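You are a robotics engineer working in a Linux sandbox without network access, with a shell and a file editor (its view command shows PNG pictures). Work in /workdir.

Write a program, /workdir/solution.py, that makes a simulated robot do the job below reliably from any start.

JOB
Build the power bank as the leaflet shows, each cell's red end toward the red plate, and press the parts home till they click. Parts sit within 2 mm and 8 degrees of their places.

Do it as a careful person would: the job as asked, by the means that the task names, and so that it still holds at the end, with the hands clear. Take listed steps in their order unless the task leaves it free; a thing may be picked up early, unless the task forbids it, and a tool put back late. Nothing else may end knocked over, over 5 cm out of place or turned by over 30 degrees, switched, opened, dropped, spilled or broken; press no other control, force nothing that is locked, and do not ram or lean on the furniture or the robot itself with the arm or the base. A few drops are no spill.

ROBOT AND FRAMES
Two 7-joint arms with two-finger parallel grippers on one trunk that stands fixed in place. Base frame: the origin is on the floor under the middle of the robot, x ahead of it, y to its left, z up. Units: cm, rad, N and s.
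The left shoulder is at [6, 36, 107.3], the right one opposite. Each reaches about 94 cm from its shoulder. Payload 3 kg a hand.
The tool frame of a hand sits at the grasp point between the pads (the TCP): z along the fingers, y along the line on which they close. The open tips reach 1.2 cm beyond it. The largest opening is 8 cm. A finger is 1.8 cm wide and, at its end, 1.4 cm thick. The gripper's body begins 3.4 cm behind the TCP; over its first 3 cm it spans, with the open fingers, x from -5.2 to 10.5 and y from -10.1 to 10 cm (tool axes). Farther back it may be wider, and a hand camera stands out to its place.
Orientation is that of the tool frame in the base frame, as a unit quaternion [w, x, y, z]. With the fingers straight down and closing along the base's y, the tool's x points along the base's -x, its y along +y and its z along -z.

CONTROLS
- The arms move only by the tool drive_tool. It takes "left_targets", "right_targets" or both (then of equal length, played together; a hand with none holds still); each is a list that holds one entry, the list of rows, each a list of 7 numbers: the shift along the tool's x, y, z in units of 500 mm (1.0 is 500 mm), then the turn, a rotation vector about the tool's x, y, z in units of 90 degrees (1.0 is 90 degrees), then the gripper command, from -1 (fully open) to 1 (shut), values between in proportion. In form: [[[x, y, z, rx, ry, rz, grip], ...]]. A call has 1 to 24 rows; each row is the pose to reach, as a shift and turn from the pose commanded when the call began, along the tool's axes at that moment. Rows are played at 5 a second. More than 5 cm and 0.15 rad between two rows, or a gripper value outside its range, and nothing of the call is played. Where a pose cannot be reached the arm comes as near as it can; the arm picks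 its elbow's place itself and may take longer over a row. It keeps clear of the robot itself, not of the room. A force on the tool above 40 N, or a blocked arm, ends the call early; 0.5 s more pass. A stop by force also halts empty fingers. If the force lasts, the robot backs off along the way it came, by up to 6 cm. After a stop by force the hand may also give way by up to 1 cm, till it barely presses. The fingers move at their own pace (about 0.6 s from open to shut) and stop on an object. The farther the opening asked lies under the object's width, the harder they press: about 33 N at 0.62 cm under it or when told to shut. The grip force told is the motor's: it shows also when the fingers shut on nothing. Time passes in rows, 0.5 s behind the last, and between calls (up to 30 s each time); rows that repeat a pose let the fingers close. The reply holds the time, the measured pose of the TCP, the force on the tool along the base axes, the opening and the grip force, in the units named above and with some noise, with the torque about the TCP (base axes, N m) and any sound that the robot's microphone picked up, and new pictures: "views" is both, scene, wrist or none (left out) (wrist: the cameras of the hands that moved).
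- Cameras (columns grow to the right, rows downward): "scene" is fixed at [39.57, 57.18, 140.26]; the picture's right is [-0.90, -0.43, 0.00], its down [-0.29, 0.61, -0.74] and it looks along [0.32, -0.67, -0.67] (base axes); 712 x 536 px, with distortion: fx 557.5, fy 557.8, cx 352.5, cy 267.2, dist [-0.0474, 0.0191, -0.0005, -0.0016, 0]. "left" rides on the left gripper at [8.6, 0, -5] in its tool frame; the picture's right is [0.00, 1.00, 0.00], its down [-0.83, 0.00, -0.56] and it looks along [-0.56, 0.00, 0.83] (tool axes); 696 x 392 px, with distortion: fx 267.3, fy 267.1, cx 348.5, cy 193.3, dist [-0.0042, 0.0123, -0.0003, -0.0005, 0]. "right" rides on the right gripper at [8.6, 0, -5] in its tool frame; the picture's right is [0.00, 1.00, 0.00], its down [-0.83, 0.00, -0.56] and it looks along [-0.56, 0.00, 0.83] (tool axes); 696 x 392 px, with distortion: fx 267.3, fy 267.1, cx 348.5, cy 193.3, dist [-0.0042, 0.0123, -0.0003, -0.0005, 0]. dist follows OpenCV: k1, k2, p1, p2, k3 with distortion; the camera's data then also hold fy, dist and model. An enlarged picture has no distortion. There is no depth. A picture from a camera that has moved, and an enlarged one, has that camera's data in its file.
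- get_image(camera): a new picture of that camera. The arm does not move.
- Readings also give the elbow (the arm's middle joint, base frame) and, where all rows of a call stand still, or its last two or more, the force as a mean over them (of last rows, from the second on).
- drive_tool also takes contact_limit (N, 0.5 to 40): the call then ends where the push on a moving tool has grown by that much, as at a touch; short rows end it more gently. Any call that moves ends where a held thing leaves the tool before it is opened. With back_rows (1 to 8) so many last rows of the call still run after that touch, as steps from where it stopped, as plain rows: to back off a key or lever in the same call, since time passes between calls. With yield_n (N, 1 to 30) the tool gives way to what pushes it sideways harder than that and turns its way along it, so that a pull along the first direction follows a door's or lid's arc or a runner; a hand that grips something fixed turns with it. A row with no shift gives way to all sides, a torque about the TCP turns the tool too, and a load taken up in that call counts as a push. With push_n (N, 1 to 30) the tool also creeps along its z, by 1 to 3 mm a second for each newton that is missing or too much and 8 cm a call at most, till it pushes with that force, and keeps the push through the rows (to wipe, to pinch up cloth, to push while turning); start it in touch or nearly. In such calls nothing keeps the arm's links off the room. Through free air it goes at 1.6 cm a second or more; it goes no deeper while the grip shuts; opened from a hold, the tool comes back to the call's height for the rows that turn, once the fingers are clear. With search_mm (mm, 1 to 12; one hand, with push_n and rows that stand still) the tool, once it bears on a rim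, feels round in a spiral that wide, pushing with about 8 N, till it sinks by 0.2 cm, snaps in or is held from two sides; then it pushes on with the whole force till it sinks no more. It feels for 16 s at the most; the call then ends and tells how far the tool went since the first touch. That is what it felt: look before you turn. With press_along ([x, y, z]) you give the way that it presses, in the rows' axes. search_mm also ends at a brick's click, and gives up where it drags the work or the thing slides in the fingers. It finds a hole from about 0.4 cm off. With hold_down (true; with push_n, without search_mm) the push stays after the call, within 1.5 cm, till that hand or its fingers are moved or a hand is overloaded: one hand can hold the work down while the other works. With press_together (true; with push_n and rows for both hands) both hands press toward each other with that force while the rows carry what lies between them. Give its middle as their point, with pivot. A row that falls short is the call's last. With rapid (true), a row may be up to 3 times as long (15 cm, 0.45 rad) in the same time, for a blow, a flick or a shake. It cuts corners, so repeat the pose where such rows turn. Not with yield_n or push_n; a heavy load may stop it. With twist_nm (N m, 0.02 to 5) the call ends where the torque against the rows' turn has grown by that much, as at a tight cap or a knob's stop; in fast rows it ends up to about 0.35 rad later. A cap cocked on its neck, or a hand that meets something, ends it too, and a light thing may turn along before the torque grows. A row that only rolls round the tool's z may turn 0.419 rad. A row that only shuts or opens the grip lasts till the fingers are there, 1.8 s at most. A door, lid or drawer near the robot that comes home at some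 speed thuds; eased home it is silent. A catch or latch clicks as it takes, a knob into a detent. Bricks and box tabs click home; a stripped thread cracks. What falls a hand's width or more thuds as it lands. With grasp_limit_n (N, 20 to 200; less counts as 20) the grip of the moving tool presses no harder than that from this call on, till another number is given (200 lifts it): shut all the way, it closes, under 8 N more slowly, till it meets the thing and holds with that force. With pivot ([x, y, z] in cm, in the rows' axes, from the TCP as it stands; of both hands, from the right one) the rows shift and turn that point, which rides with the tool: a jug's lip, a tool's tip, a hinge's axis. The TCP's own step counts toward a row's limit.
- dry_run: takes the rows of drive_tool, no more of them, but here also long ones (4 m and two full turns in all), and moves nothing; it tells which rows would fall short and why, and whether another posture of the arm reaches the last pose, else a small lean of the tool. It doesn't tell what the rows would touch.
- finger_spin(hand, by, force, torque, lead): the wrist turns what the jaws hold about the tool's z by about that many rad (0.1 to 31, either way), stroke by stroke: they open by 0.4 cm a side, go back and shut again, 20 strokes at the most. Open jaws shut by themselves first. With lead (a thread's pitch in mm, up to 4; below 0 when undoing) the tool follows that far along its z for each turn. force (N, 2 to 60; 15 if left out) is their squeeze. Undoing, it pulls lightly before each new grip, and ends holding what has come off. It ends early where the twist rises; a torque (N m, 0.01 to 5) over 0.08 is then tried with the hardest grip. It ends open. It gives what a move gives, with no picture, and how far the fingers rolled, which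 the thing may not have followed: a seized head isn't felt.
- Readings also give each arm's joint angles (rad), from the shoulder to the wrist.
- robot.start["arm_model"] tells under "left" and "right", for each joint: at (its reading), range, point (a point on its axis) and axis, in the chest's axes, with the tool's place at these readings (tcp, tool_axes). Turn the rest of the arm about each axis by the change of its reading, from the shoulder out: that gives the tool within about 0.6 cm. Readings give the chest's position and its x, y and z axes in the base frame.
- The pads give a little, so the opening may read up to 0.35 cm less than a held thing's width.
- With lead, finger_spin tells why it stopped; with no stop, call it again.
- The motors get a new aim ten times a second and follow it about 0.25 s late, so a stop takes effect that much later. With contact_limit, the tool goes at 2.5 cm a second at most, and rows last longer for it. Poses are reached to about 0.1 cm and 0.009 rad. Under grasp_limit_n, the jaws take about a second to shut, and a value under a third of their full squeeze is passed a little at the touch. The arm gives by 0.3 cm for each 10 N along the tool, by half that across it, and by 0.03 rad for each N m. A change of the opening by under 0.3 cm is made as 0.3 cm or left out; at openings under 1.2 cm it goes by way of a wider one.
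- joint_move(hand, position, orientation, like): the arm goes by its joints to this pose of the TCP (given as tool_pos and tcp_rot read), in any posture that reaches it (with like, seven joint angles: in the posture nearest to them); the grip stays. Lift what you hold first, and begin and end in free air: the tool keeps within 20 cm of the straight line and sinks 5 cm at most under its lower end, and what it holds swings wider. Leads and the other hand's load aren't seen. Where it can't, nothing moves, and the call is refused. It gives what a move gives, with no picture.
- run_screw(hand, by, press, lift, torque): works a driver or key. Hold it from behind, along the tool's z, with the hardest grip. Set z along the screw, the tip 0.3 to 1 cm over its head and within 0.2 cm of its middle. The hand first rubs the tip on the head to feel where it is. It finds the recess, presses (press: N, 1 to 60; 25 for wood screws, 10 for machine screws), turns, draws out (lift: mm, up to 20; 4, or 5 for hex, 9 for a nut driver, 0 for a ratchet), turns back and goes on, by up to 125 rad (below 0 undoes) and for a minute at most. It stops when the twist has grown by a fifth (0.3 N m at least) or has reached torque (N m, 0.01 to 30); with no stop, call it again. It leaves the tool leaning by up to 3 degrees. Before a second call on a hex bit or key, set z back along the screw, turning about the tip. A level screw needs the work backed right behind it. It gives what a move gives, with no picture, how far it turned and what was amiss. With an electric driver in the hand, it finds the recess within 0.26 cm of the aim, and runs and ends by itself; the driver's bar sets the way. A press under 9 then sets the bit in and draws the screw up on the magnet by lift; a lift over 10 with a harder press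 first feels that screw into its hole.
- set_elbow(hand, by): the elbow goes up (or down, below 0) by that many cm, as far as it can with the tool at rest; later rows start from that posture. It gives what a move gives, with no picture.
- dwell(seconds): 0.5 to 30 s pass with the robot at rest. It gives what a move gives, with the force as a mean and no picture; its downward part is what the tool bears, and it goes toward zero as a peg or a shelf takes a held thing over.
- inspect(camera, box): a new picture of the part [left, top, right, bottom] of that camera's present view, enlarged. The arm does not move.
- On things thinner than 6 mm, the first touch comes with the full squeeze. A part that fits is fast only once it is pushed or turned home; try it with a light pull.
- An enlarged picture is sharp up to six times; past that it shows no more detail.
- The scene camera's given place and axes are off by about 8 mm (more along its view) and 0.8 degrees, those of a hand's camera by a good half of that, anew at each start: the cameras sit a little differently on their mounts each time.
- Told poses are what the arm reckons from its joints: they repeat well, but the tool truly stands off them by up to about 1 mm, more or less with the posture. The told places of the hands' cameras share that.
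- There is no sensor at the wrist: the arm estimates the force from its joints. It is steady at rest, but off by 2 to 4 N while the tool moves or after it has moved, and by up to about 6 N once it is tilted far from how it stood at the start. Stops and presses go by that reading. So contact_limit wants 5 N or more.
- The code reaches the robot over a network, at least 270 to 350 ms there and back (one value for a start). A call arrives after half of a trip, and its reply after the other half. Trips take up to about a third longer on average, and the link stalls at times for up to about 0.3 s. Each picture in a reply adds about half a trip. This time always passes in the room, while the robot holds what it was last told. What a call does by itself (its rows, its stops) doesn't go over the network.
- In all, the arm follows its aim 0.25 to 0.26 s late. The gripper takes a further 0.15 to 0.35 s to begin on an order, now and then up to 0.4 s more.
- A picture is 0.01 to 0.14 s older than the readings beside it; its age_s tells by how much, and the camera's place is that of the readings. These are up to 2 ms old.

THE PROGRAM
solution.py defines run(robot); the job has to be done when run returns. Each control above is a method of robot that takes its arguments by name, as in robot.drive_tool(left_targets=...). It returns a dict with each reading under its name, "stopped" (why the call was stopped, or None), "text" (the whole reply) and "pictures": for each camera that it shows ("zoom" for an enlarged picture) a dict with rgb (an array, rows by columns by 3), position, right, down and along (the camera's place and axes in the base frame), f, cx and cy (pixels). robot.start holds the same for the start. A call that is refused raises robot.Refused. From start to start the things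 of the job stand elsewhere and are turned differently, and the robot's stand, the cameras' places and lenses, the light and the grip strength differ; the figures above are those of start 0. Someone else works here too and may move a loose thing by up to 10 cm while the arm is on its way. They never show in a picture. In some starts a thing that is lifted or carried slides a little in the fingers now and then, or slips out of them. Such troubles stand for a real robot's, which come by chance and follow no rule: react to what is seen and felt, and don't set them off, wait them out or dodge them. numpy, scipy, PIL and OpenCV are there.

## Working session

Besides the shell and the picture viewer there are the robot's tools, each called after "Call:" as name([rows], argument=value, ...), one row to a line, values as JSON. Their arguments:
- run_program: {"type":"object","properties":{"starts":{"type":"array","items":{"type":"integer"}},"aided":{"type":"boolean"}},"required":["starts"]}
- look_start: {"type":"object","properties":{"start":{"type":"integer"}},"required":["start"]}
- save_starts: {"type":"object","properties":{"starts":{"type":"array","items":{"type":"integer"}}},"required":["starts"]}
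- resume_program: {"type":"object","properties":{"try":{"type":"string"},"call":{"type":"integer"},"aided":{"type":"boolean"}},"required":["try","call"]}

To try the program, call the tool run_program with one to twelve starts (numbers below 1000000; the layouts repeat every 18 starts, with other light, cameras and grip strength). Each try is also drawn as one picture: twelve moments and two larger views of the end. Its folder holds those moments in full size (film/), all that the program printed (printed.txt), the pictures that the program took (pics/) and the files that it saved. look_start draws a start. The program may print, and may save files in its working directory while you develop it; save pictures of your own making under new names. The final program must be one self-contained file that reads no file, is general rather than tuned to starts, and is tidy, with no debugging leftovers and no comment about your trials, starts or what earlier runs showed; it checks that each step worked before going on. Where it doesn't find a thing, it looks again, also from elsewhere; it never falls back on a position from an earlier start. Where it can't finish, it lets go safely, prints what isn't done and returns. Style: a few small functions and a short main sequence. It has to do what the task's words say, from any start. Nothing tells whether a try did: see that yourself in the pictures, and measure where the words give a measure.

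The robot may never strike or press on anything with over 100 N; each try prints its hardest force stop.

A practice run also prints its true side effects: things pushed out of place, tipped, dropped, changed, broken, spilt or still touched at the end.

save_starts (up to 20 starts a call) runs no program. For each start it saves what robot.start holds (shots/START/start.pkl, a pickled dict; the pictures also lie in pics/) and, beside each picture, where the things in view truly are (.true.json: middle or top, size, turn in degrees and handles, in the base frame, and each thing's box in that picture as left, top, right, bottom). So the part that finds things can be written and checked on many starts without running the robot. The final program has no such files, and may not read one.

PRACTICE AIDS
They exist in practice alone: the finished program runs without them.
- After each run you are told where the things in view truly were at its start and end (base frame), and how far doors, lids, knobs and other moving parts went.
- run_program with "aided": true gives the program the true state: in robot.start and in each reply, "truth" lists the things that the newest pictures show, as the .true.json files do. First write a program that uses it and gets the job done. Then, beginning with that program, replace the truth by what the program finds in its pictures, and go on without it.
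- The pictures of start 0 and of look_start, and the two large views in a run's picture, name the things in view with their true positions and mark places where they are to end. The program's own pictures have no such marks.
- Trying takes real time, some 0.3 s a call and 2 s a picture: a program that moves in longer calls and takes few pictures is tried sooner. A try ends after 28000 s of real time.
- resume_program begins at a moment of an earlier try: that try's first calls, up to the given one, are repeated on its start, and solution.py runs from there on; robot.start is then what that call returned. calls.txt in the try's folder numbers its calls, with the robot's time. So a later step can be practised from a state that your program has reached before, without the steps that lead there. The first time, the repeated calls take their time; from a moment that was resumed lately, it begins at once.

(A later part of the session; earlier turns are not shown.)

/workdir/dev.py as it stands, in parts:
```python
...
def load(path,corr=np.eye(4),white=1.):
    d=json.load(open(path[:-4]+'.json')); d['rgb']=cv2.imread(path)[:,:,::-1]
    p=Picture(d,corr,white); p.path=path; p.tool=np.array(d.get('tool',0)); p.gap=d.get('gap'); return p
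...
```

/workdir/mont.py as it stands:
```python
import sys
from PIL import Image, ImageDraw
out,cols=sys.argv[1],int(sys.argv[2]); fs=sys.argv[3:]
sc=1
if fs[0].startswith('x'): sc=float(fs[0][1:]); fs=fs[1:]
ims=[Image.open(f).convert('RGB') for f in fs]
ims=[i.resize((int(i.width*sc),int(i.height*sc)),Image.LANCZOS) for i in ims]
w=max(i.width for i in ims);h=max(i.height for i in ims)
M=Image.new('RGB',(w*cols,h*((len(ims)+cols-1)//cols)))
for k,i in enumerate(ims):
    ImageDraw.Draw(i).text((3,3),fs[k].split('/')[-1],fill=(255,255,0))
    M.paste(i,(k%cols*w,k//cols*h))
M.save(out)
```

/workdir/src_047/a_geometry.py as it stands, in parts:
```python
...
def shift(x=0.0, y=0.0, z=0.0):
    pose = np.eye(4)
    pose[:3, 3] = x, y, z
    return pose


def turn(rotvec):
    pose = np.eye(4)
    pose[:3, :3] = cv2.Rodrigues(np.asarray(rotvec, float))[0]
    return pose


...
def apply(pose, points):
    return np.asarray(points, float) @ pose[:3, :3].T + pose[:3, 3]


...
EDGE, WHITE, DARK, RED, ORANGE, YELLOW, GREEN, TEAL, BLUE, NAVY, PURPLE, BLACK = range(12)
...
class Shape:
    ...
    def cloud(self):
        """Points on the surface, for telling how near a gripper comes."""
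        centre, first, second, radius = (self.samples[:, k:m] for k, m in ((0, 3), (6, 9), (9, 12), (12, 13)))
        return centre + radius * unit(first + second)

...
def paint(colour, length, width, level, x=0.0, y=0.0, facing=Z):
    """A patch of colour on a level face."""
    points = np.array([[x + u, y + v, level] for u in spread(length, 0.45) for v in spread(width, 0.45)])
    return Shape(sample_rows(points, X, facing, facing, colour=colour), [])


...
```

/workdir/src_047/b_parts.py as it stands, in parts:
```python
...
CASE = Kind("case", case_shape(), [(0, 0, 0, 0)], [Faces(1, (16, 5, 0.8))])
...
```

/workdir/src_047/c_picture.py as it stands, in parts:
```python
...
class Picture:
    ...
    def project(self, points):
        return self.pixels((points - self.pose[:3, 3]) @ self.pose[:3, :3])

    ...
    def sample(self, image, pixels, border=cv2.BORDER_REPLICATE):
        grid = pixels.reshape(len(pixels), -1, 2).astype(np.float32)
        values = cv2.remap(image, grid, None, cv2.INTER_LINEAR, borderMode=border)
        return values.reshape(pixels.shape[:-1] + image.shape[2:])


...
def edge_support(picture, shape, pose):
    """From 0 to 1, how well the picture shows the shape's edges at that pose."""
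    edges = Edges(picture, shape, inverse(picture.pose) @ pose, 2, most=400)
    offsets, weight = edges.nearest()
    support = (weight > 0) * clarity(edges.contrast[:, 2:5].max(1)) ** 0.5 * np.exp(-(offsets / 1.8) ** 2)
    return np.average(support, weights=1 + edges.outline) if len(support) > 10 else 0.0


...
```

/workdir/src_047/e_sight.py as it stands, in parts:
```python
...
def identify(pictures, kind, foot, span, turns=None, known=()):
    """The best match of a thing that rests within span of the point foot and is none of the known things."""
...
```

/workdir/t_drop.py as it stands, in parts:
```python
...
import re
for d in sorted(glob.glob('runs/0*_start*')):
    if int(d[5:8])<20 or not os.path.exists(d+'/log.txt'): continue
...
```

Call:
run_program(starts=[176,177,178,179,180,181,182,183])

```text
start 176: the program ran to its end; ended at 1660 s after 718 calls; force stops 0; side effects: none; picture: runs/047_start176/film.png
truly, at the start (base frame, cm): power bank case middle [64.8, 9.9, 73.7], turned -84.0 degrees; minus plate middle [70.2, 34.3, 74.7], turned -84.0 degrees; plus plate middle [70.7, 30.2, 74.7], turned -84.0 degrees; minus plate middle [71.1, 26.0, 74.7], turned -84.0 degrees; cell cradle middle [72.1, 19.5, 73.8], turned -87.0 degrees; lithium cell middle [45.2, 35.3, 74.5], turned 146.0 degrees; lithium cell middle [57.2, 7.9, 74.2], turned -4.0 degrees; cell cradle middle [47.8, 11.6, 73.8], turned 102.0 degrees; lithium cell middle [77.8, 12.5, 74.2], turned 35.0 degrees; lithium cell middle [54.1, 17.2, 74.2], turned -55.0 degrees; control board middle [60.9, -7.4, 75.0], turned -85.0 degrees; cell clamp middle [55.6, 42.2, 73.9], turned -31.0 degrees; cell clamp middle [58.7, -0.7, 73.9], turned -77.0 degrees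; charge meter middle [56.9, 3.0, 74.0], turned 5.0 degrees; switch block middle [63.4, 7.9, 74.0], turned -174.0 degrees; power bank lid middle [50.8, -6.7, 74.2], turned -74.0 degrees
truly, at the end (base frame, cm): power bank case middle [65.3, 9.8, 73.7], turned -84.0 degrees; minus plate middle [65.8, 4.8, 74.5], turned -83.0 degrees; plus plate middle [65.1, 11.7, 74.5], turned -84.0 degrees; minus plate middle [64.3, 18.5, 74.5], turned -84.0 degrees; cell cradle middle [64.7, 15.0, 74.0], turned -84.0 degrees; lithium cell middle [64.4, 8.1, 74.6], turned 96.0 degrees; lithium cell middle [63.6, 15.0, 74.6], turned -84.0 degrees; lithium cell middle [66.5, 8.4, 74.6], turned 95.0 degrees; control board middle [66.0, 2.7, 74.1], turned -84.0 degrees; cell clamp middle [64.7, 15.0, 75.1], turned -84.0 degrees; cell clamp middle [65.5, 8.2, 75.1], turned -85.0 degrees; charge meter middle [66.6, 3.5, 74.8], turned 98.0 degrees; switch block middle [64.7, 3.3, 74.8], turned -87.0 degrees; power bank lid middle [65.3, 9.8, 75.0], turned -84.0 degrees; meter window middle [66.6, 3.4, 76.0], turned -85.0 degrees; button cap middle [64.4, 3.2, 76.0], turned -79.0 degrees
The power bank is built.

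start 177: the program ran to its end; ended at 1699 s after 699 calls; force stops 0; side effects: none; picture: runs/047_start177/film.png
truly, at the start (base frame, cm): power bank case middle [67.3, 0.5, 74.6], turned -93.0 degrees; minus plate middle [76.6, 23.7, 75.6], turned -93.0 degrees; plus plate middle [76.3, 19.5, 75.6], turned -93.0 degrees; minus plate middle [76.1, 15.3, 75.6], turned -93.0 degrees; cell cradle middle [81.5, 1.1, 74.8], turned -43.0 degrees; lithium cell middle [65.5, 33.5, 75.2], turned 28.0 degrees; lithium cell middle [55.2, 15.8, 75.6], turned 111.0 degrees; cell cradle middle [57.9, 4.9, 74.8], turned 133.0 degrees; lithium cell middle [53.0, 25.7, 75.6], turned -47.0 degrees; lithium cell middle [50.3, 7.5, 75.2], turned 41.0 degrees; control board middle [66.6, -17.0, 75.9], turned -84.0 degrees; cell clamp middle [74.6, 6.8, 74.8], turned -119.0 degrees; cell clamp middle [74.4, -6.5, 74.8], turned 173.0 degrees; charge meter middle [69.6, 14.5, 75.3], turned -111.0 degrees; switch block middle [55.9, 8.2, 74.7], turned 178.0 degrees; power bank lid middle [52.7, -10.4, 75.2], turned -102.0 degrees
truly, at the end (base frame, cm): power bank case middle [67.0, 0.1, 74.6], turned -95.0 degrees; minus plate middle [66.5, -4.9, 75.4], turned -95.0 degrees; plus plate middle [67.2, 1.9, 75.4], turned -95.0 degrees; minus plate middle [67.8, 8.7, 75.4], turned -96.0 degrees; cell cradle middle [66.8, -1.5, 75.0], turned -95.0 degrees; lithium cell middle [68.0, -1.6, 75.5], turned 85.0 degrees; lithium cell middle [65.8, -1.4, 75.5], turned 85.0 degrees; cell cradle middle [67.5, 5.3, 75.0], turned 85.0 degrees; lithium cell middle [66.4, 5.4, 75.5], turned -95.0 degrees; lithium cell middle [68.5, 5.2, 75.5], turned -95.0 degrees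; cell clamp middle [66.9, -1.5, 76.1], turned -93.0 degrees; cell clamp middle [67.5, 5.3, 76.1], turned -93.0 degrees; charge meter middle [67.1, -6.4, 75.7], turned -95.0 degrees; switch block middle [65.2, -6.3, 75.7], turned 174.0 degrees; power bank lid middle [67.0, 0.1, 76.0], turned -95.0 degrees; meter window middle [67.2, -6.4, 76.9], turned -93.0 degrees
The power bank is built.

start 178: the program ran to its end; ended at 1756 s after 724 calls; force stops 0; side effects: none; picture: runs/047_start178/film.png
truly, at the start (base frame, cm): power bank case middle [59.9, 6.6, 74.2], turned 18.0 degrees; minus plate middle [59.2, 23.9, 75.2], turned -88.0 degrees; plus plate middle [59.3, 19.7, 75.2], turned -88.0 degrees; minus plate middle [59.5, 15.5, 75.2], turned -88.0 degrees; cell cradle middle [39.5, 4.4, 74.3], turned 48.0 degrees; lithium cell middle [61.8, -2.1, 74.7], turned 6.0 degrees; lithium cell middle [60.0, -10.7, 74.7], turned -10.0 degrees; cell cradle middle [54.8, -4.8, 74.3], turned 5.0 degrees; lithium cell middle [36.7, -3.5, 74.7], turned -132.0 degrees; lithium cell middle [60.6, 33.5, 74.7], turned 160.0 degrees; control board middle [52.7, -21.8, 75.5], turned -85.0 degrees; cell clamp middle [46.1, -7.2, 74.4], turned -113.0 degrees; cell clamp middle [46.3, 7.0, 74.4], turned 96.0 degrees; charge meter middle [73.6, -23.9, 74.5], turned -32.0 degrees; switch block middle [44.2, 8.2, 74.3], turned -128.0 degrees; power bank lid middle [38.4, -17.6, 74.7], turned -91.0 degrees
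truly, at the end (base frame, cm): power bank case middle [60.0, 6.4, 74.2], turned 18.0 degrees; minus plate middle [64.8, 8.0, 75.0], turned -162.0 degrees; plus plate middle [58.3, 5.8, 75.0], turned -162.0 degrees; minus plate middle [51.8, 3.8, 75.0], turned -162.0 degrees; lithium cell middle [54.7, 5.9, 75.1], turned 18.0 degrees; lithium cell middle [55.4, 3.8, 75.1], turned 18.0 degrees; cell cradle middle [61.5, 6.9, 74.5], turned -162.0 degrees; lithium cell middle [61.8, 5.9, 75.1], turned -161.0 degrees; charge meter middle [66.0, 9.0, 75.3], turned -163.0 degrees; power bank lid middle [60.0, 6.4, 75.5], turned 18.0 degrees; meter window middle [66.0, 9.1, 76.5], turned 19.0 degrees; button cap middle [66.6, 7.0, 76.6], turned -86.0 degrees; small phone battery middle [61.8, 50.1, 75.1], turned -87.0 degrees
The power bank is built.

start 179: the program ran to its end; ended at 1703 s after 724 calls; force stops 0; side effects: none; picture: runs/047_start179/film.png
truly, at the start (base frame, cm): power bank case middle [68.5, 0.3, 74.8], turned -79.0 degrees; minus plate middle [76.5, 23.6, 75.7], turned -83.0 degrees; plus plate middle [77.0, 19.4, 75.7], turned -83.0 degrees; minus plate middle [77.5, 15.3, 75.7], turned -83.0 degrees; cell cradle middle [59.3, 3.1, 74.9], turned -84.0 degrees; lithium cell middle [49.5, 5.1, 75.3], turned 37.0 degrees; lithium cell middle [66.5, 35.3, 75.3], turned 76.0 degrees; cell cradle middle [79.3, 8.1, 74.9], turned 148.0 degrees; lithium cell middle [57.1, 29.5, 75.3], turned -48.0 degrees; lithium cell middle [85.2, 30.1, 75.3], turned 142.0 degrees; control board middle [70.0, -17.9, 76.0], turned -86.0 degrees; cell clamp middle [80.3, -2.1, 75.0], turned 14.0 degrees; cell clamp middle [75.8,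 -6.4, 75.0], turned 7.0 degrees; charge meter middle [54.4, -0.3, 75.0], turned 102.0 degrees; switch block middle [68.6, 5.5, 75.1], turned -8.0 degrees; power bank lid middle [55.5, -14.4, 75.3], turned -93.0 degrees
truly, at the end (base frame, cm): power bank case middle [68.7, 0.0, 74.8], turned -80.0 degrees; minus plate middle [69.5, -5.0, 75.5], turned -80.0 degrees; plus plate middle [68.3, 1.8, 75.5], turned -80.0 degrees; minus plate middle [67.2, 8.5, 75.5], turned -80.0 degrees; cell cradle middle [67.8, 5.2, 75.1], turned -80.0 degrees; lithium cell middle [68.8, 5.4, 75.6], turned -80.0 degrees; lithium cell middle [70.0, -1.4, 75.7], turned 100.0 degrees; cell cradle middle [68.9, -1.6, 75.1], turned 100.0 degrees; lithium cell middle [66.7, 5.0, 75.6], turned -80.0 degrees; lithium cell middle [67.9, -1.8, 75.7], turned 100.0 degrees; control board middle [69.9, -7.1, 75.1], turned -80.0 degrees; cell clamp middle [68.9, -1.6, 76.2], turned 100.0 degrees; cell clamp middle [67.7, 5.2, 76.2], turned 100.0 degrees; charge meter middle [70.4, -6.3, 75.9], turned 101.0 degrees; switch block middle [68.5, -6.6, 75.9], turned -81.0 degrees; power bank lid middle [68.7, 0.0, 76.1], turned -80.0 degrees
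The power bank is built.

start 180: the program ran to its end; ended at 1930 s after 806 calls; force stops 0; side effects: none; picture: runs/047_start180/film.png
truly, at the start (base frame, cm): power bank case middle [68.9, -12.4, 73.5], turned -95.0 degrees; minus plate middle [79.3, 13.7, 74.5], turned -96.0 degrees; plus plate middle [78.9, 9.6, 74.5], turned -96.0 degrees; minus plate middle [78.4, 5.4, 74.5], turned -96.0 degrees; cell cradle middle [80.3, -15.5, 73.6], turned 29.0 degrees; lithium cell middle [60.9, 25.6, 74.0], turned -127.0 degrees; lithium cell middle [53.8, 2.7, 74.0], turned 166.0 degrees; cell cradle middle [60.3, -14.8, 73.6], turned -79.0 degrees; lithium cell middle [88.8, 11.8, 74.0], turned 21.0 degrees; lithium cell middle [62.3, -2.2, 74.0], turned 29.0 degrees; control board middle [68.5, -27.6, 74.8], turned -98.0 degrees; cell clamp middle [85.8, -5.2, 73.7], turned 86.0 degrees; cell clamp middle [79.5, -3.6, 73.7], turned -156.0 degrees; charge meter middle [84.3, -33.5, 74.0], turned -8.0 degrees; switch block middle [82.4, -37.1, 74.0], turned -114.0 degrees; power bank lid middle [50.6, -21.0, 74.0], turned -108.0 degrees
truly, at the end (base frame, cm): power bank case middle [69.2, -12.3, 73.5], turned -95.0 degrees; minus plate middle [68.8, -17.4, 74.3], turned -95.0 degrees; plus plate middle [69.4, -10.5, 74.3], turned -94.0 degrees; minus plate middle [69.9, -3.7, 74.3], turned -94.0 degrees; cell cradle middle [69.1, -13.9, 73.8], turned 85.0 degrees; lithium cell middle [70.6, -7.2, 74.4], turned -95.0 degrees; lithium cell middle [68.0, -13.8, 74.4], turned 86.0 degrees; cell cradle middle [69.6, -7.1, 73.8], turned -95.0 degrees; lithium cell middle [70.2, -14.1, 74.4], turned 86.0 degrees; lithium cell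 middle [68.5, -7.0, 74.4], turned -95.0 degrees; control board middle [68.6, -19.5, 73.9], turned -95.0 degrees; cell clamp middle [69.1, -14.0, 74.9], turned 85.0 degrees; cell clamp middle [69.6, -7.1, 74.9], turned -96.0 degrees; charge meter middle [69.2, -18.9, 74.6], turned 87.0 degrees; switch block middle [67.3, -18.7, 74.6], turned 85.0 degrees; power bank lid middle [69.2, -12.3, 74.8], turned -94.0 degrees
The power bank is built.

start 181: the program ran to its end; ended at 1862 s after 791 calls; force stops 0; side effects: none; picture: runs/047_start181/film.png
truly, at the start (base frame, cm): power bank case middle [69.6, -3.8, 74.0], turned -92.0 degrees; minus plate middle [79.2, 20.3, 75.0], turned -96.0 degrees; plus plate middle [78.8, 16.2, 75.0], turned -96.0 degrees; minus plate middle [78.3, 12.0, 75.0], turned -96.0 degrees; cell cradle middle [60.8, -0.2, 74.1], turned -16.0 degrees; lithium cell middle [77.1, 0.7, 74.5], turned -78.0 degrees; lithium cell middle [80.7, 32.5, 74.5], turned -105.0 degrees; cell cradle middle [53.5, -0.7, 74.1], turned 177.0 degrees; lithium cell middle [56.3, 29.5, 74.5], turned 18.0 degrees; lithium cell middle [65.3, 28.8, 74.5], turned -99.0 degrees; control board middle [61.9, -19.0, 75.3], turned -93.0 degrees; cell clamp middle [84.9, 8.6, 74.2], turned 179.0 degrees; cell clamp middle [79.4, -10.9, 74.2], turned 14.0 degrees; charge meter middle [51.2, 6.5, 74.3], turned -176.0 degrees; switch block middle [62.0, -6.2, 74.1], turned 85.0 degrees; power bank lid middle [49.4, -17.8, 74.5], turned 89.0 degrees
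truly, at the end (base frame, cm): power bank case middle [69.2, -3.6, 74.0], turned -92.0 degrees; minus plate middle [69.0, -8.7, 74.8], turned -92.0 degrees; plus plate middle [69.3, -1.8, 74.8], turned -92.0 degrees; minus plate middle [69.6, 5.0, 74.8], turned -92.0 degrees; cell cradle middle [69.4, 1.6, 74.3], turned -92.0 degrees; lithium cell middle [68.1, -5.3, 74.9], turned 89.0 degrees; lithium cell middle [70.2, -5.2, 74.9], turned 88.0 degrees; cell cradle middle [69.2, -5.2, 74.3], turned 88.0 degrees; lithium cell middle [68.4, 1.6, 74.9], turned -92.0 degrees; lithium cell middle [70.5, 1.6, 74.9], turned -92.0 degrees; control board middle [68.9, -10.8, 74.4], turned -93.0 degrees; cell clamp middle [69.2, -5.2, 75.4], turned 87.0 degrees; cell clamp middle [69.4, 1.6, 75.4], turned 88.0 degrees; charge meter middle [69.6, -10.2, 75.1], turned 85.0 degrees; switch block middle [67.7, -10.1, 75.1], turned -92.0 degrees; power bank lid middle [69.2, -3.6, 75.3], turned -92.0 degrees
Trying again: the cradle is not where it was
The power bank is built.

start 182: the program ran to its end; ended at 417 s after 251 calls; force stops 0; side effects: none; picture: runs/047_start182/film.png
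truly, at the start (base frame, cm): power bank case middle [59.7, -0.3, 74.2], turned 103.0 degrees; minus plate middle [68.5, 24.0, 75.2], turned -84.0 degrees; plus plate middle [68.9, 19.8, 75.2], turned -84.0 degrees; minus plate middle [69.3, 15.7, 75.2], turned -84.0 degrees; cell cradle middle [77.4, -3.0, 74.4], turned -75.0 degrees; lithium cell middle [49.3, 33.1, 74.7], turned 72.0 degrees; lithium cell middle [61.2, 31.9, 74.7], turned -41.0 degrees; cell cradle middle [51.5, 1.8, 74.4], turned 6.0 degrees; lithium cell middle [60.7, 24.6, 75.1], turned -25.0 degrees; lithium cell middle [47.9, 9.0, 75.0], turned 63.0 degrees; control board middle [60.1, -18.9, 75.5], turned -83.0 degrees; cell clamp middle [77.2, 7.6, 74.4], turned 21.0 degrees; cell clamp middle [70.4, -0.5, 74.4], turned -147.0 degrees; charge meter middle [67.5, -6.1, 74.5], turned 13.0 degrees; switch block middle [79.0, -23.6, 74.3], turned -165.0 degrees; power bank lid middle [49.4, -13.9, 74.7], turned -75.0 degrees
truly, at the end (base frame, cm): power bank case middle [59.7, -0.3, 74.2], turned 103.0 degrees; minus plate middle [68.5, 24.0, 75.2], turned -84.0 degrees; plus plate middle [68.9, 19.8, 75.2], turned -84.0 degrees; minus plate middle [69.3, 15.7, 75.2], turned -84.0 degrees; cell cradle middle [77.4, -3.0, 74.4], turned -75.0 degrees; lithium cell middle [49.3, 33.1, 74.7], turned 72.0 degrees; lithium cell middle [61.2, 31.9, 74.7], turned -41.0 degrees; cell cradle middle [51.5, 1.8, 74.4], turned 6.0 degrees; lithium cell middle [60.7, 24.6, 75.1], turned -25.0 degrees; lithium cell middle [47.9, 9.0, 75.0], turned 63.0 degrees; control board middle [60.1, -18.9, 75.5], turned -83.0 degrees; cell clamp middle [77.2, 7.6, 74.4], turned 21.0 degrees; cell clamp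 middle [70.4, -0.5, 74.4], turned -147.0 degrees; charge meter middle [67.5, -6.1, 74.5], turned 13.0 degrees; switch block middle [79.0, -23.6, 74.3], turned -165.0 degrees; power bank lid middle [49.4, -13.9, 74.7], turned -75.0 degrees
Trying again: the right camera could not be calibrated
Trying again: the right camera could not be calibrated
Trying again: the right camera could not be calibrated
Trying again: the right camera could not be calibrated
Trying again: the right camera could not be calibrated
Trying again: the right camera could not be calibrated
Trying again: the right camera could not be calibrated
Trying again: the right camera could not be calibrated
Not done; still to be fitted: 2 x cradle, 2 x minus plate, 1 x plus plate, 4 x cell, 2 x clamp, 1 x board, 1 x switch, 1 x meter, 1 x lid, 1 x button, 1 x window.

start 183: the program ran to its end; ended at 2335 s after 946 calls; force stops 0; side effects: none; picture: runs/047_start183/film.png
truly, at the start (base frame, cm): power bank case middle [55.4, 0.7, 74.7], turned -109.0 degrees; minus plate middle [64.7, 26.4, 75.6], turned -95.0 degrees; plus plate middle [64.4, 22.2, 75.6], turned -95.0 degrees; minus plate middle [64.1, 18.0, 75.6], turned -95.0 degrees; cell cradle middle [77.8, 27.2, 74.8], turned 158.0 degrees; lithium cell middle [42.6, 29.8, 75.6], turned 100.0 degrees; lithium cell middle [48.1, 14.6, 75.4], turned 75.0 degrees; cell cradle middle [45.4, 5.7, 74.8], turned 45.0 degrees; lithium cell middle [63.8, 33.5, 75.2], turned 25.0 degrees; lithium cell middle [68.0, 7.2, 75.2], turned 86.0 degrees; control board middle [48.1, -15.1, 75.9], turned -95.0 degrees; cell clamp middle [57.3, 35.8, 74.8], turned -6.0 degrees; cell clamp middle [64.6, -4.2, 74.8], turned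 -74.0 degrees; charge meter middle [63.7, -17.3, 75.3], turned 8.0 degrees; switch block middle [60.6, -23.6, 75.2], turned 178.0 degrees; power bank lid middle [39.4, -11.1, 75.2], turned -91.0 degrees
truly, at the end (base frame, cm): power bank case middle [55.3, 0.7, 74.7], turned -109.0 degrees; minus plate middle [53.7, -4.1, 75.4], turned -109.0 degrees; plus plate middle [55.9, 2.4, 75.4], turned -109.0 degrees; minus plate middle [58.1, 8.9, 75.4], turned -109.0 degrees; cell cradle middle [57.0, 5.6, 75.0], turned 71.0 degrees; lithium cell middle [56.0, 6.0, 75.5], turned -109.0 degrees; lithium cell middle [55.8, -1.2, 75.5], turned 72.0 degrees; cell cradle middle [54.8, -0.8, 75.0], turned 71.0 degrees; lithium cell middle [58.1, 5.2, 75.5], turned -109.0 degrees; lithium cell middle [53.8, -0.5, 75.5], turned 71.0 degrees; control board middle [53.0, -6.1, 75.0], turned -108.0 degrees; cell clamp middle [57.0, 5.7, 76.1], turned -110.0 degrees; cell clamp middle [54.8, -0.8, 76.1], turned -108.0 degrees; charge meter middle [53.8, -5.6, 75.8], turned -106.0 degrees; switch block middle [52.0, -5.0, 75.7], turned 76.0 degrees; power bank lid middle [39.4, -11.1, 75.2], turned -91.0 degrees
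Trying again: no meter was found
Trying again: something is in the way of the meter
Trying again: no meter was found
Trying again: no meter was found
Trying again: the meter is not in the hand
Trying again: no meter was found
Trying again: no meter was found
Trying again: the meter is not in the hand
Not done; still to be fitted: 1 x meter, 1 x lid, 1 x button, 1 x window.
```

```bash
cd /workdir; cat lsp.py tailpics.py dev.py | head -120; ls runs/047_start182/pics | grep png | head -40 | tr '\n' ' '; cat src/c_picture.py
```

```text
import sys,glob,json
d=glob.glob(f'/workdir/runs/0{sys.argv[1]}')[0]
n=lambda f:int(f.split('/')[-1].split('_')[0])
print(' '.join(str(n(f)) for f in sorted(glob.glob(d+'/pics/*zoom.json'),key=n) if json.load(open(f))['position'][2]<102 and int(sys.argv[2])<=n(f)<=int(sys.argv[3])))
import sys,glob,cv2,numpy as np,json
ims=[]
for spec in sys.argv[1:]:
    run,a,b=spec.split(':')
    d=glob.glob(f'/workdir/runs/0{run}')[0]
    fs=[f for f in sorted(glob.glob(d+'/pics/*zoom*.png'),key=lambda f:int(f.split('/')[-1].split('_')[0])) if int(a)<=int(f.split('/')[-1].split('_')[0])<=int(b)]
    for f in fs:
        j=json.load(open(f[:-3]+'json'))
        if j['position'][2]>105: continue
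        im=cv2.resize(cv2.imread(f),(320,180),interpolation=cv2.INTER_AREA)
        cv2.putText(im,run[-3:]+' '+f.split('/')[-1].split('_')[0],(5,20),0,0.6,(0,0,255),2); ims.append(im)
while len(ims)%5: ims.append(ims[0]*0)
cv2.imwrite('/workdir/pics/p1.png',np.vstack([np.hstack(ims[i:i+5]) for i in range(0,len(ims),5)])); print(len(ims))
import os
os.environ['OMP_NUM_THREADS']='1';os.environ['OPENBLAS_NUM_THREADS']='1'
import json,glob,os
for f in sorted(glob.glob('/workdir/src/[a-z]_*.py')): exec(open(f).read())
np.set_printoptions(precision=3,suppress=True,linewidth=170)
def load(path,corr=np.eye(4),white=1.):
    d=json.load(open(path[:-4]+'.json')); d['rgb']=cv2.imread(path)[:,:,::-1]
    p=Picture(d,corr,white); p.path=path; p.tool=np.array(d.get('tool',0)); p.gap=d.get('gap'); return p
def draw(pic,items,scale=1,gain=1.0):
    im=np.clip(255*(pic.rgb/255)**(1/gain),0,255).astype(np.uint8)[:,:,::-1].copy()
    im=cv2.resize(im,None,fx=scale,fy=scale,interpolation=cv2.INTER_CUBIC)
    for shape,T,*cover in items:
        e=Edges(pic,shape,T,2,most=3000)
        if not len(e.points): continue
        o,w=e.nearest()
        for u,oo,ww in zip(e.pixels,o,w):
            c=(0,255,0) if ww>0 and abs(oo)<1 else ((0,255,255) if ww>0 else (255,0,255))
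            q=np.round((u+.5)*scale-.5).astype(int); cv2.rectangle(im,tuple(q.tolist()),tuple((q+(scale>1)).tolist()),c,-1)
    return im
def montage(ims,cols,path):
    h=max(i.shape[0] for i in ims);w=max(i.shape[1] for i in ims)
    M=np.zeros((h*((len(ims)+cols-1)//cols),w*cols,3),np.uint8)
    for k,i in enumerate(ims): M[k//cols*h:k//cols*h+i.shape[0],k%cols*w:k%cols*w+i.shape[1]]=i
    cv2.imwrite(path,M)
KINDS={k.name:k for k in STEPS+(CASE,)}
def pic(run,n):
    f=glob.glob(f'/workdir/runs/*{run}/p{n:03}.png')[0]; d=json.load(open(f[:-4]+'.json'))
    p=load(f,np.array(d['corr']),np.array(d['white'])); p.truth=d['truth']; p.id=n
    return p.behind(finger_shape(p.gap),p.tool)
def fits(run): return [json.loads(l) for l in open(glob.glob(f'/workdir/runs/*{run}/fits.jsonl')[0])]
def asm(f): return CASE.shape+join(KINDS[k].shape.moved(np.array(s)) for k,s in f['fitted'])
def bench_at(run,call):
    import pickle,sys,types
    class U(pickle.Unpickler):
        def persistent_load(s,i): return Thing if i=='Thing' else KINDS.get(i)
    d,n=U(open(glob.glob(f'/workdir/runs/*{run}/b{call}.pkl')[0],'rb')).load()
    b=Bench.__new__(Bench); vars(b).update(d); arms=[]
    for v,name,side in zip(d['arms'],('left','right'),(1,-1)):
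        a=Arm.__new__(Arm); vars(a).update(v); a.name,a.side=name,side; a.shoulder=np.array([6,36*side,107.3]); a.home=shift(*a.shoulder+(30,12*side,-1))@DOWN; a.pose=lambda a=a:a.home; a.clicks=0; arms.append(a)
    b.arms=arms; return b
000_left.png 000_right.png 000_scene.png 001_left.png 002_right.png 006_zoom.png 007_zoom.png 008_zoom.png 009_zoom.png 012_zoom.png 013_zoom.png 014_zoom.png 015_zoom.png 019_zoom.png 020_zoom.png 021_zoom.png 023_zoom.png 025_zoom.png 026_zoom.png 027_zoom.png 029_zoom.png 032_zoom.png 034_zoom.png 038_zoom.png 045_zoom.png 046_zoom.png 047_zoom.png 048_zoom.png 051_zoom.png 052_zoom.png 053_zoom.png 054_zoom.png 058_zoom.png 059_zoom.png 060_zoom.png 062_zoom.png 064_zoom.png 065_zoom.png 066_zoom.png 068_zoom.png 

# ---------------------------------------------------------------- pictures and matching

# Hue (degrees, from and to), saturation and brightness of each colour.
COLOURS = {WHITE: (0, 360, 0, 0.2, 78, 999), DARK: (0, 360, 0, 0.4, 0, 150), RED: (330, 20, 0.3, 1, 35, 999),
           ORANGE: (5, 34, 0.4, 1, 50, 999), YELLOW: (28, 66, 0.45, 1, 40, 999), GREEN: (95, 185, 0.15, 1, 20, 999),
           TEAL: (160, 205, 0.33, 1, 30, 999), BLUE: (200, 240, 0.42, 1, 30, 999), NAVY: (205, 250, 0.16, 0.6, 12, 115),
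           PURPLE: (242, 295, 0.22, 1, 30, 999), BLACK: (0, 360, 0, 1, 0, 95)}
WAYS = np.arange(8) * PI / 8


def mosaic(tiles):
    """Joins enlargements that were taken from one place at one zoom, and evens out their brightness."""
    centres = np.array([[tile["cx"], tile["cy"]] for tile in tiles])
    corners = np.round(centres.max(0) - centres).astype(int)
    rgb = np.zeros((*corners.max(0)[::-1] + tiles[0]["rgb"].shape[:2], 3), np.float32)
    for tile, (left, top) in zip(tiles, corners):
        place = rgb[top:top + tile["rgb"].shape[0], left:left + tile["rgb"].shape[1]]
        gain = np.sqrt((place.sum() + 1) / (tile["rgb"][place > 0].sum() + 1))
        rgb /= gain
        place[:] = tile["rgb"] * gain
    return {**tiles[-1], "rgb": rgb, "cx": centres[:, 0].max(), "cy": centres[:, 1].max()}


class Picture:
    """A hand camera's picture; correction is the camera's offset from its told pose, white its colour cast."""

    def __init__(self, data, correction=np.eye(4), white=1.0):
        self.rgb = np.asarray(data["rgb"] / white, np.float32)
        self.focal, self.centre = data["f"], np.array([data["cx"], data["cy"]])
        self.told = shift(*data["position"])
        self.told[:3, :3] = Rotation.from_matrix(np.array([data["right"], data["down"], data["along"]]).T).as_matrix()
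        self.pose = self.told @ correction
        self.smooth = cv2.GaussianBlur(20 * np.sqrt(self.rgb + 15), (0, 0), 0.9)
        self.grain = 0.15 + np.median(np.linalg.norm(np.gradient(self.smooth[::3], axis=1), axis=2))
        self.spread, self.cover = {}, join([])

    def fresh(self):
        """A copy with colours of its own."""
        picture = copy.copy(self)
        picture.colours = copy.deepcopy(self.colours)
        return picture

    def behind(self, shape, pose):
        """The same picture, in which that shape is known to hide what lies behind it."""
        picture = copy.copy(self)
        picture.cover = self.cover + shape.only([]).moved(inverse(self.pose) @ pose)
        return picture

    @cached_property
    def colours(self):
        hue, saturation, value = cv2.split(cv2.cvtColor(cv2.GaussianBlur(self.rgb, (0, 0), 0.9), cv2.COLOR_RGB2HSV))
        return {colour: (((hue - h0) % 360 <= (h1 - h0 - 0.01) % 360) & (s0 <= saturation) & (saturation <= s1)
                         & (v0 <= value) & (value <= v1)).astype(np.uint8)
                for colour, (h0, h1, s0, s1, v0, v1) in COLOURS.items()}

    @cached_property
    def ridges(self):
        """For eight directions, how clear an edge lies across them (0 to 100)."""
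        down, right = np.gradient(self.smooth / self.grain, axis=(0, 1))
        xx, xy, yy = (np.einsum("ijk,ijk->ij", a, b) for a, b in ((right, right), (right, down), (down, down)))
        across = (1.5 * np.cos(2 * way) * (xx - yy) + 3 * np.sin(2 * way) * xy - (xx + yy) / 2 for way in WAYS)
        return [(100 * clarity(np.sqrt(np.maximum(each, 0)))).astype(np.uint8) for each in across]

    def widened(self, radius):
        """The ridges, each spread by about that many pixels."""
        if radius not in self.spread:
            size = (2 * radius + 1,) * 2
            self.spread[radius] = [cv2.blur(cv2.dilate(each, np.ones(size)), size) for each in self.ridges]
        return self.spread[radius]

    def pixels(self, points):
        """Pixels of points given in the camera's frame."""
        return points[..., :2] / np.maximum(points[..., 2:], 0.1) * self.focal + self.centre

    def project(self, points):
        return self.pixels((points - self.pose[:3, 3]) @ self.pose[:3, :3])

    def scale(self, point):
        """Pixels to the cm at that point."""
        return self.focal / max((point - self.pose[:3, 3]) @ self.pose[:3, 2], 3)

    def on_level(self, pixels, level):
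        """Where the rays through these pixels meet a level plane."""
        flat = (np.asarray(pixels, float) - self.centre) / self.focal
        rays = np.concatenate([flat, np.ones_like(flat[..., :1])], -1) @ self.pose[:3, :3].T
        return self.pose[:3, 3] + rays * (level - self.pose[2, 3]) / np.minimum(rays[..., 2:], -1e-3)

    def inside(self, pixels, margin=3):
        return ((pixels > margin) & (pixels < np.array(self.rgb.shape[1::-1]) - 1 - margin)).all(-1)

    def shows(self, points):
        local = apply(inverse(self.pose), points)
        return self.inside(self.pixels(local)) & ~self.cover.hides(local, np.zeros(3))

    def blank(self, thing):
        """Takes a known thing's colours out, so that it is not found again."""
        hull = cv2.convexHull(np.clip(self.project(thing.cloud), -9999, 9999).astype(np.int32))
        for colour in thing.kind.shape.colours():
            cv2.fillConvexPoly(self.colours[colour], hull, 0)

    def sample(self, image, pixels, border=cv2.BORDER_REPLICATE):
        grid = pixels.reshape(len(pixels), -1, 2).astype(np.float32)
        values = cv2.remap(image, grid, None, cv2.INTER_LINEAR, borderMode=border)
        return values.reshape(pixels.shape[:-1] + image.shape[2:])


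def clarity(contrast):
    """0 for a contrast within the picture's grain, up to 1 for a plain edge."""
    return np.clip(1 - 1.8 / np.maximum(contrast, 0.1), 0, 0.8) / 0.8


class Edges:
    """The visible edge points of a shape in a picture, with the picture's contrast across each of them."""

    def __init__(self, picture, shape, in_camera, reach, most=900):
        eye = inverse(in_camera)[:3, 3]
        points, tangents, _, outline = shape.painted(EDGE).seen_from(eye)
        keep = np.flatnonzero(picture.inside(picture.pixels(apply(in_camera, points))))
        keep = keep[::1 + len(keep) // most]
        keep = keep[~picture.cover.hides(apply(in_camera, points[keep]), np.zeros(3))]
        self.picture, self.points, self.outline, self.reach = picture, points[keep], outline[keep], int(reach)
        self.pixels = picture.pixels(apply(in_camera, self.points))
        along = unit(picture.pixels(apply(in_camera, self.points + 0.01 * tangents[keep])) - self.pixels)
        self.normals = along[:, ::-1] * [1, -1]
        self.contrast = np.zeros((0, 2 * self.reach + 3))
        if len(keep):
            line = self.pixels[:, None] + np.arange(-self.reach - 2, self.reach + 3)[:, None] * self.normals[:, None]
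            strips = [picture.sample(picture.smooth, line + side * along[:, None]) for side in (-3, -1.5, 0, 1.5, 3)]
            profile = np.mean(strips, 0)
            across = np.linalg.norm(profile[:, 2:] - profile[:, :-2], axis=2) / 2
            lengthwise = np.linalg.norm(strips[-1] - strips[0], axis=2)[:, 1:-1] / 6
            self.contrast = np.sqrt(np.maximum(across ** 2 - 2 * lengthwise ** 2, 0)) / picture.grain

    def offsets(self, in_camera):
        """How many pixels each point moves across its edge if the shape has that pose."""
        return ((self.picture.pixels(apply(in_camera, self.points)) - self.pixels) * self.normals).sum(1)

    def nearest(self):
        """For each point the offset of the likeliest edge in the picture, and a weight."""
        before, middle, after = self.contrast[:, :-2], self.contrast[:, 1:-1], self.contrast[:, 2:]
        steps = np.arange(-self.reach, self.reach + 1)
        peaks = (middle >= before) & (middle > after) & (middle > 1.8)
        merit = peaks * np.sqrt(middle) * np.exp(-(steps / self.reach) ** 2)
        best = np.arange(len(merit)), merit.argmax(1)
        bend = np.minimum(before[best] - 2 * middle[best] + after[best], -1e-6)
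        weight = peaks[best] * np.minimum(middle[best] / 6, 1) * np.where(self.outline, 1, 0.6)
        return steps[best[1]] + np.clip((before[best] - after[best]) / (2 * bend), -0.5, 0.5), weight


def jacobian(function, at):
    here = function(at)
    return here, np.array([(function(at + step) - here) / 1e-4 for step in 1e-4 * np.eye(len(at))]).T


def align(views, poses_of, leeway, reaches=(6, 4, 3, 2), start=None):
    """Finds the numbers for which poses_of(numbers) lays the shapes of the views on the edges of their pictures.

    A view is (picture, shape); poses_of gives each shape's pose in its camera; leeway is each number's prior.
    """
    leeway = np.asarray(leeway, float)
    numbers = np.zeros(len(leeway)) if start is None else np.array(start, float)
    for reach in reaches:
        edges = [Edges(picture, shape, pose, reach) for (picture, shape), pose in zip(views, poses_of(numbers))]
        wanted, weight = np.hstack([each.nearest() for each in edges])
        _, slopes = jacobian(lambda at: np.hstack([e.offsets(pose) for e, pose in zip(edges, poses_of(at))]), numbers)
        step = np.zeros(len(numbers))
        for scale in np.geomspace(reach / 2, max(0.7, reach / 6), 6):
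            trust = weight / (1 + ((slopes @ step - wanted) / scale) ** 2) ** 2 / 9
            step = np.linalg.solve(slopes.T * trust @ slopes + np.diag(leeway ** -2),
                                   slopes.T @ (trust * wanted) - numbers / leeway ** 2)
        numbers = numbers + step
    return numbers


def refine(pictures, shape, pose, leeway, reach=0.3):
    """The poses within reach of the given one at which the shape fits each picture; they differ by small shifts."""
    def placed(numbers):
        offsets = np.reshape(np.r_[0, 0, 0, numbers[6:]], (-1, 3))
        return [shift(*offset) @ nudged(pose, numbers) for offset in offsets - offsets.mean(0)]

    def in_cameras(numbers):
        return [inverse(picture.pose) @ each for picture, each in zip(pictures, placed(numbers))]

    most = np.clip(reach * pictures[-1].scale(pose[:3, 3]), 3, 40)
    reaches = np.geomspace(most, 2, 2 + int(2 * np.log(most))).round()
    views = [(picture, shape) for picture in pictures]
    return placed(align(views, in_cameras, [*leeway, *[0.07] * 3 * len(views[1:])], reaches))


def edge_support(picture, shape, pose):
    """From 0 to 1, how well the picture shows the shape's edges at that pose."""
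    edges = Edges(picture, shape, inverse(picture.pose) @ pose, 2, most=400)
    offsets, weight = edges.nearest()
    support = (weight > 0) * clarity(edges.contrast[:, 2:5].max(1)) ** 0.5 * np.exp(-(offsets / 1.8) ** 2)
    return np.average(support, weights=1 + edges.outline) if len(support) > 10 else 0.0


def rate(picture, shape, pose):
    """From 0 to 1, how well the picture shows the shape's edges and colours there; from near, edges tell more."""
    points, _, colours, _ = shape.thinned(0, 150).seen_from(apply(inverse(pose), picture.pose[:3, 3]))
    pixels, shown = picture.project(apply(pose, points)), picture.shows(apply(pose, points))
    shares, weights = [0.5], [1e-6]
    for colour in np.unique(colours[shown]):
        shares.append(picture.sample(picture.colours[colour], pixels[shown & (colours == colour)]).mean())
        weights.append(np.sqrt((shown & (colours == colour)).sum()))
    least = np.interp(picture.scale(pose[:3, 3]), (22, 35), (0, 0.4))
    return edge_support(picture, shape, pose) * (least + (1 - least) * np.average(shares, weights=weights))


def locate(picture, shape, pose, leeway):
    """The pose at which the shape fits best, sought from places in ever wider rings round the given one."""
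    best, lengthwise = (-1, pose), heading(pose[:3, int(abs(pose[2, 0]) > 0.7)])
    for radius, count, handicap in ((0, 1, 0), (0.15, 4, 0), (0.45, 8, 0.15)):
        if handicap and best[0] > 0.62:
            break
        for angle in lengthwise + np.linspace(0, 2 * PI, count, endpoint=False):
            start = shift(radius * np.cos(angle), radius * np.sin(angle)) @ pose
            fit = refine([picture], shape, start, leeway, 0.2)[0]
            best = max(best, (edge_support(picture, shape, fit) - handicap, fit), key=lambda pair: pair[0])
    return best[1]


def stencil(picture, shape, pose, level):
    """Where on the level the shape's visible samples appear, in which layer each is looked up, and its weight."""
    points, tangents, colours, _ = shape.seen_from(apply(inverse(pose), picture.pose[:3, 3]))
    pixels, edge = picture.project(apply(pose, points)), colours == EDGE
    way = np.round(heading((picture.project(apply(pose, points + 0.01 * tangents)) - pixels).T) * 8 / PI + 4) % 8
    weights = (colours == colours[:, None]).sum(1) ** -0.5
    weights *= np.where(edge, 0.6 / weights[edge].sum(initial=1e-9), 0.4 / weights[~edge].sum(initial=1e-9))
    return np.c_[picture.on_level(pixels, level)[:, :2], np.where(edge, way, 7 + colours), weights]


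def scan(picture, shape, turns, centre, span, step, taken=()):
    """Lays the shape, in each of these turns, on every untaken place of a square; gives the best as (score, pose)."""
    shape = shape.thinned(140, 50)
    half, rim = round(span / step), round(1.7 * np.linalg.norm(shape.cloud(), axis=1).max() / step) + 2
    level = centre[2] + turns[0][2, 3]
    ticks = np.arange(-half - rim, half + rim + 1) * step
    places = np.stack(np.meshgrid(centre[0] + ticks, centre[1] + ticks, level, indexing="ij"), -1)[:, :, 0]
    grid, places = picture.project(places), places[rim:-rim, rim:-rim].reshape(-1, 3)
    untaken = (np.linalg.norm(places[:, None] - np.reshape(taken, (-1, 3)), axis=2) > 0.8).all(1)
    colours = [100 * picture.sample(picture.colours[colour], grid, cv2.BORDER_CONSTANT) for colour in COLOURS]
    widened = picture.widened(round(step * picture.scale(centre)))
    layers = np.array([picture.sample(each, grid, cv2.BORDER_CONSTANT) for each in widened] + colours, np.float32)
    windows = np.lib.stride_tricks.sliding_window_view(layers / 100, (2 * half + 1,) * 2, axis=(1, 2))
    found = []
    for each in turns:
        rows = stencil(picture, shape, shift(*centre) @ each, level)
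        x, y = np.clip(np.round((rows[:, :2] - centre[:2]) / step).astype(int) + rim, 0, 2 * rim).T
        scores = np.tensordot(rows[:, 3].astype(np.float32), windows[rows[:, 2].astype(int), x, y], 1).ravel() * untaken
        found.append((scores.max(), shift(*places[scores.argmax(), :2], centre[2]) @ each))
    return sorted(found, key=lambda pair: -pair[0])
```

```bash
cd /workdir && d=runs/047_start182/pics; python3 mont.py pics/p1.png 4 x0.55 $d/{019,020,021,023,025,026,027,029,032,034,038,068}_zoom.png; sed -n 28,45p runs/047_start182/calls.txt | cut -c1-200; ls $d | grep png | tr '\n' ' '
```

```text
28 41.7 s inspect
29 44.5 s drive_tool
30 46.3 s drive_tool
31 46.7 s inspect
32 48.8 s drive_tool
33 50.9 s drive_tool
34 54.9 s drive_tool
35 58.5 s drive_tool
36 58.9 s inspect
37 59.5 s inspect
38 60.1 s inspect
39 60.7 s inspect
40 64.1 s drive_tool
41 64.6 s inspect
42 65.1 s inspect
43 65.6 s inspect
44 66.3 s inspect
45 69.8 s drive_tool
000_left.png 000_right.png 000_scene.png 001_left.png 002_right.png 006_zoom.png 007_zoom.png 008_zoom.png 009_zoom.png 012_zoom.png 013_zoom.png 014_zoom.png 015_zoom.png 019_zoom.png 020_zoom.png 021_zoom.png 023_zoom.png 025_zoom.png 026_zoom.png 027_zoom.png 029_zoom.png 032_zoom.png 034_zoom.png 038_zoom.png 045_zoom.png 046_zoom.png 047_zoom.png 048_zoom.png 051_zoom.png 052_zoom.png 053_zoom.png 054_zoom.png 058_zoom.png 059_zoom.png 060_zoom.png 062_zoom.png 064_zoom.png 065_zoom.png 066_zoom.png 068_zoom.png 071_zoom.png 073_zoom.png 077_zoom.png 084_zoom.png 085_zoom.png 086_zoom.png 087_zoom.png 089_zoom.png 091_zoom.png 092_zoom.png 093_zoom.png 097_zoom.png 098_zoom.png 099_zoom.png 100_zoom.png 102_zoom.png 103_zoom.png 104_zoom.png 106_zoom.png 109_zoom.png 111_zoom.png 115_zoom.png 121_zoom.png 122_zoom.png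 123_zoom.png 124_zoom.png 127_zoom.png 128_zoom.png 129_zoom.png 130_zoom.png 134_zoom.png 135_zoom.png 136_zoom.png 137_zoom.png 139_zoom.png 140_zoom.png 141_zoom.png 142_zoom.png 145_zoom.png 147_zoom.png 150_zoom.png 156_zoom.png 157_zoom.png 159_zoom.png 160_zoom.png 162_zoom.png 163_zoom.png 164_zoom.png 165_zoom.png 169_zoom.png 170_zoom.png 171_zoom.png 172_zoom.png 174_zoom.png 175_zoom.png 176_zoom.png 177_zoom.png 180_zoom.png 182_zoom.png 185_zoom.png 191_zoom.png 192_zoom.png 193_zoom.png 194_zoom.png 196_zoom.png 198_zoom.png 199_zoom.png 200_zoom.png 203_zoom.png 204_zoom.png 205_zoom.png 206_zoom.png 209_zoom.png 210_zoom.png 211_zoom.png 212_zoom.png 214_zoom.png 217_zoom.png 220_zoom.png 226_zoom.png 227_zoom.png 228_zoom.png 229_zoom.png 231_zoom.png 232_zoom.png 233_zoom.png 234_zoom.png 237_zoom.png 238_zoom.png 239_zoom.png 240_zoom.png 243_zoom.png 244_zoom.png 245_zoom.png 246_zoom.png 248_zoom.png 250_zoom.png 254_zoom.png 259_zoom.png 260_zoom.png 261_zoom.png 262_zoom.png 264_zoom.png 265_zoom.png 266_zoom.png 268_zoom.png 271_zoom.png 272_zoom.png 273_zoom.png 274_zoom.png 276_zoom.png 277_zoom.png 278_zoom.png 279_zoom.png 282_zoom.png 284_zoom.png 287_zoom.png 
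```

View /workdir/pics/p1.png

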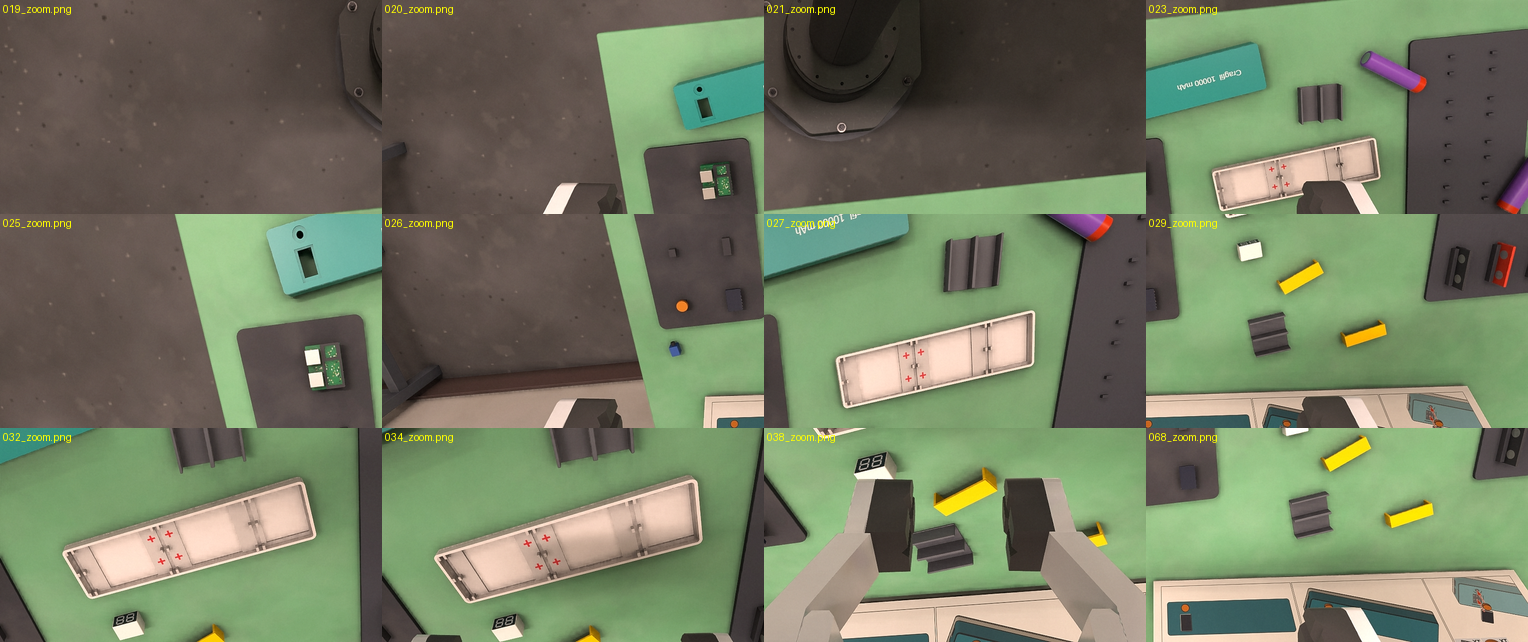

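```bash
cd /workdir && cat > t_cast.py <<'E'
from dev import *
d='runs/047_start182/pics/'
for n in ('032','034','038'):
    p=load(d+n+'_zoom.png')
    if n!='038':
        T=shift(59.7,-.3,74.2)@turn(np.radians(103)*Z)
        t=identify([p],CASE,T[:3,3]-.4*Z,4)
        px=p.project(apply(t.pose,paint(WHITE,16,3,-.1).cloud())); f=p.sample(p.rgb,px)
        print(n,t.score,edge_support(p,CASE.shape,t.pose),np.median(f/f.mean(1,keepdims=True),0),'sat',np.percentile(1-f.min(1)/f.max(1),[10,50,90]))
# whites over all dev runs
import pickle
W=[]
for r in sorted(glob.glob('runs/0*_start*')):
    fs=sorted(glob.glob(r+'/p0[12]?.json'))
    got={}
    for f in fs:
        j=json.load(open(f))
        if np.ndim(j.get('white',1)): got[tuple(np.round(j['white'],3))]=1
    for w in got: W.append((1-min(w)/max(w),r[5:],w))
W.sort(); print(len(W)); [print(round(a,3),b,np.array(c)) for a,b,c in W[-8:]]
print(np.percentile([w[2] for w in W],[0,10,50,90,100],axis=0))
E
python3 t_cast.py; d=runs/047_start182/pics; python3 mont.py pics/p1.png 2 x1 $d/001_left.png $d/002_right.png runs/047_start183/pics/001_left.png runs/047_start183/pics/002_right.png
```

```text
032 0.19310148183540946 0.59510388157678 [1.136 0.977 0.889] sat [0.189 0.217 0.229]
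034 0.2379057153646971 0.8342458735757228 [1.142 0.977 0.881] sat [0.218 0.228 0.246]
141
0.144 045_start172 [1.069 1.017 0.915]
0.147 020_start93 [1.056 1.043 0.901]
0.158 045_start172 [1.082 1.006 0.911]
0.172 013_start40 [1.1   0.988 0.911]
0.173 015_start40 [1.101 0.988 0.91 ]
0.178 019_start72 [1.081 1.03  0.889]
0.191 022_start105 [1.104 1.003 0.893]
0.193 020_start105 [1.105 1.003 0.892]
[[0.931 0.951 0.889]
 [0.974 0.982 0.919]
 [1.018 1.015 0.97 ]
 [1.059 1.045 1.018]
 [1.105 1.064 1.056]]
```

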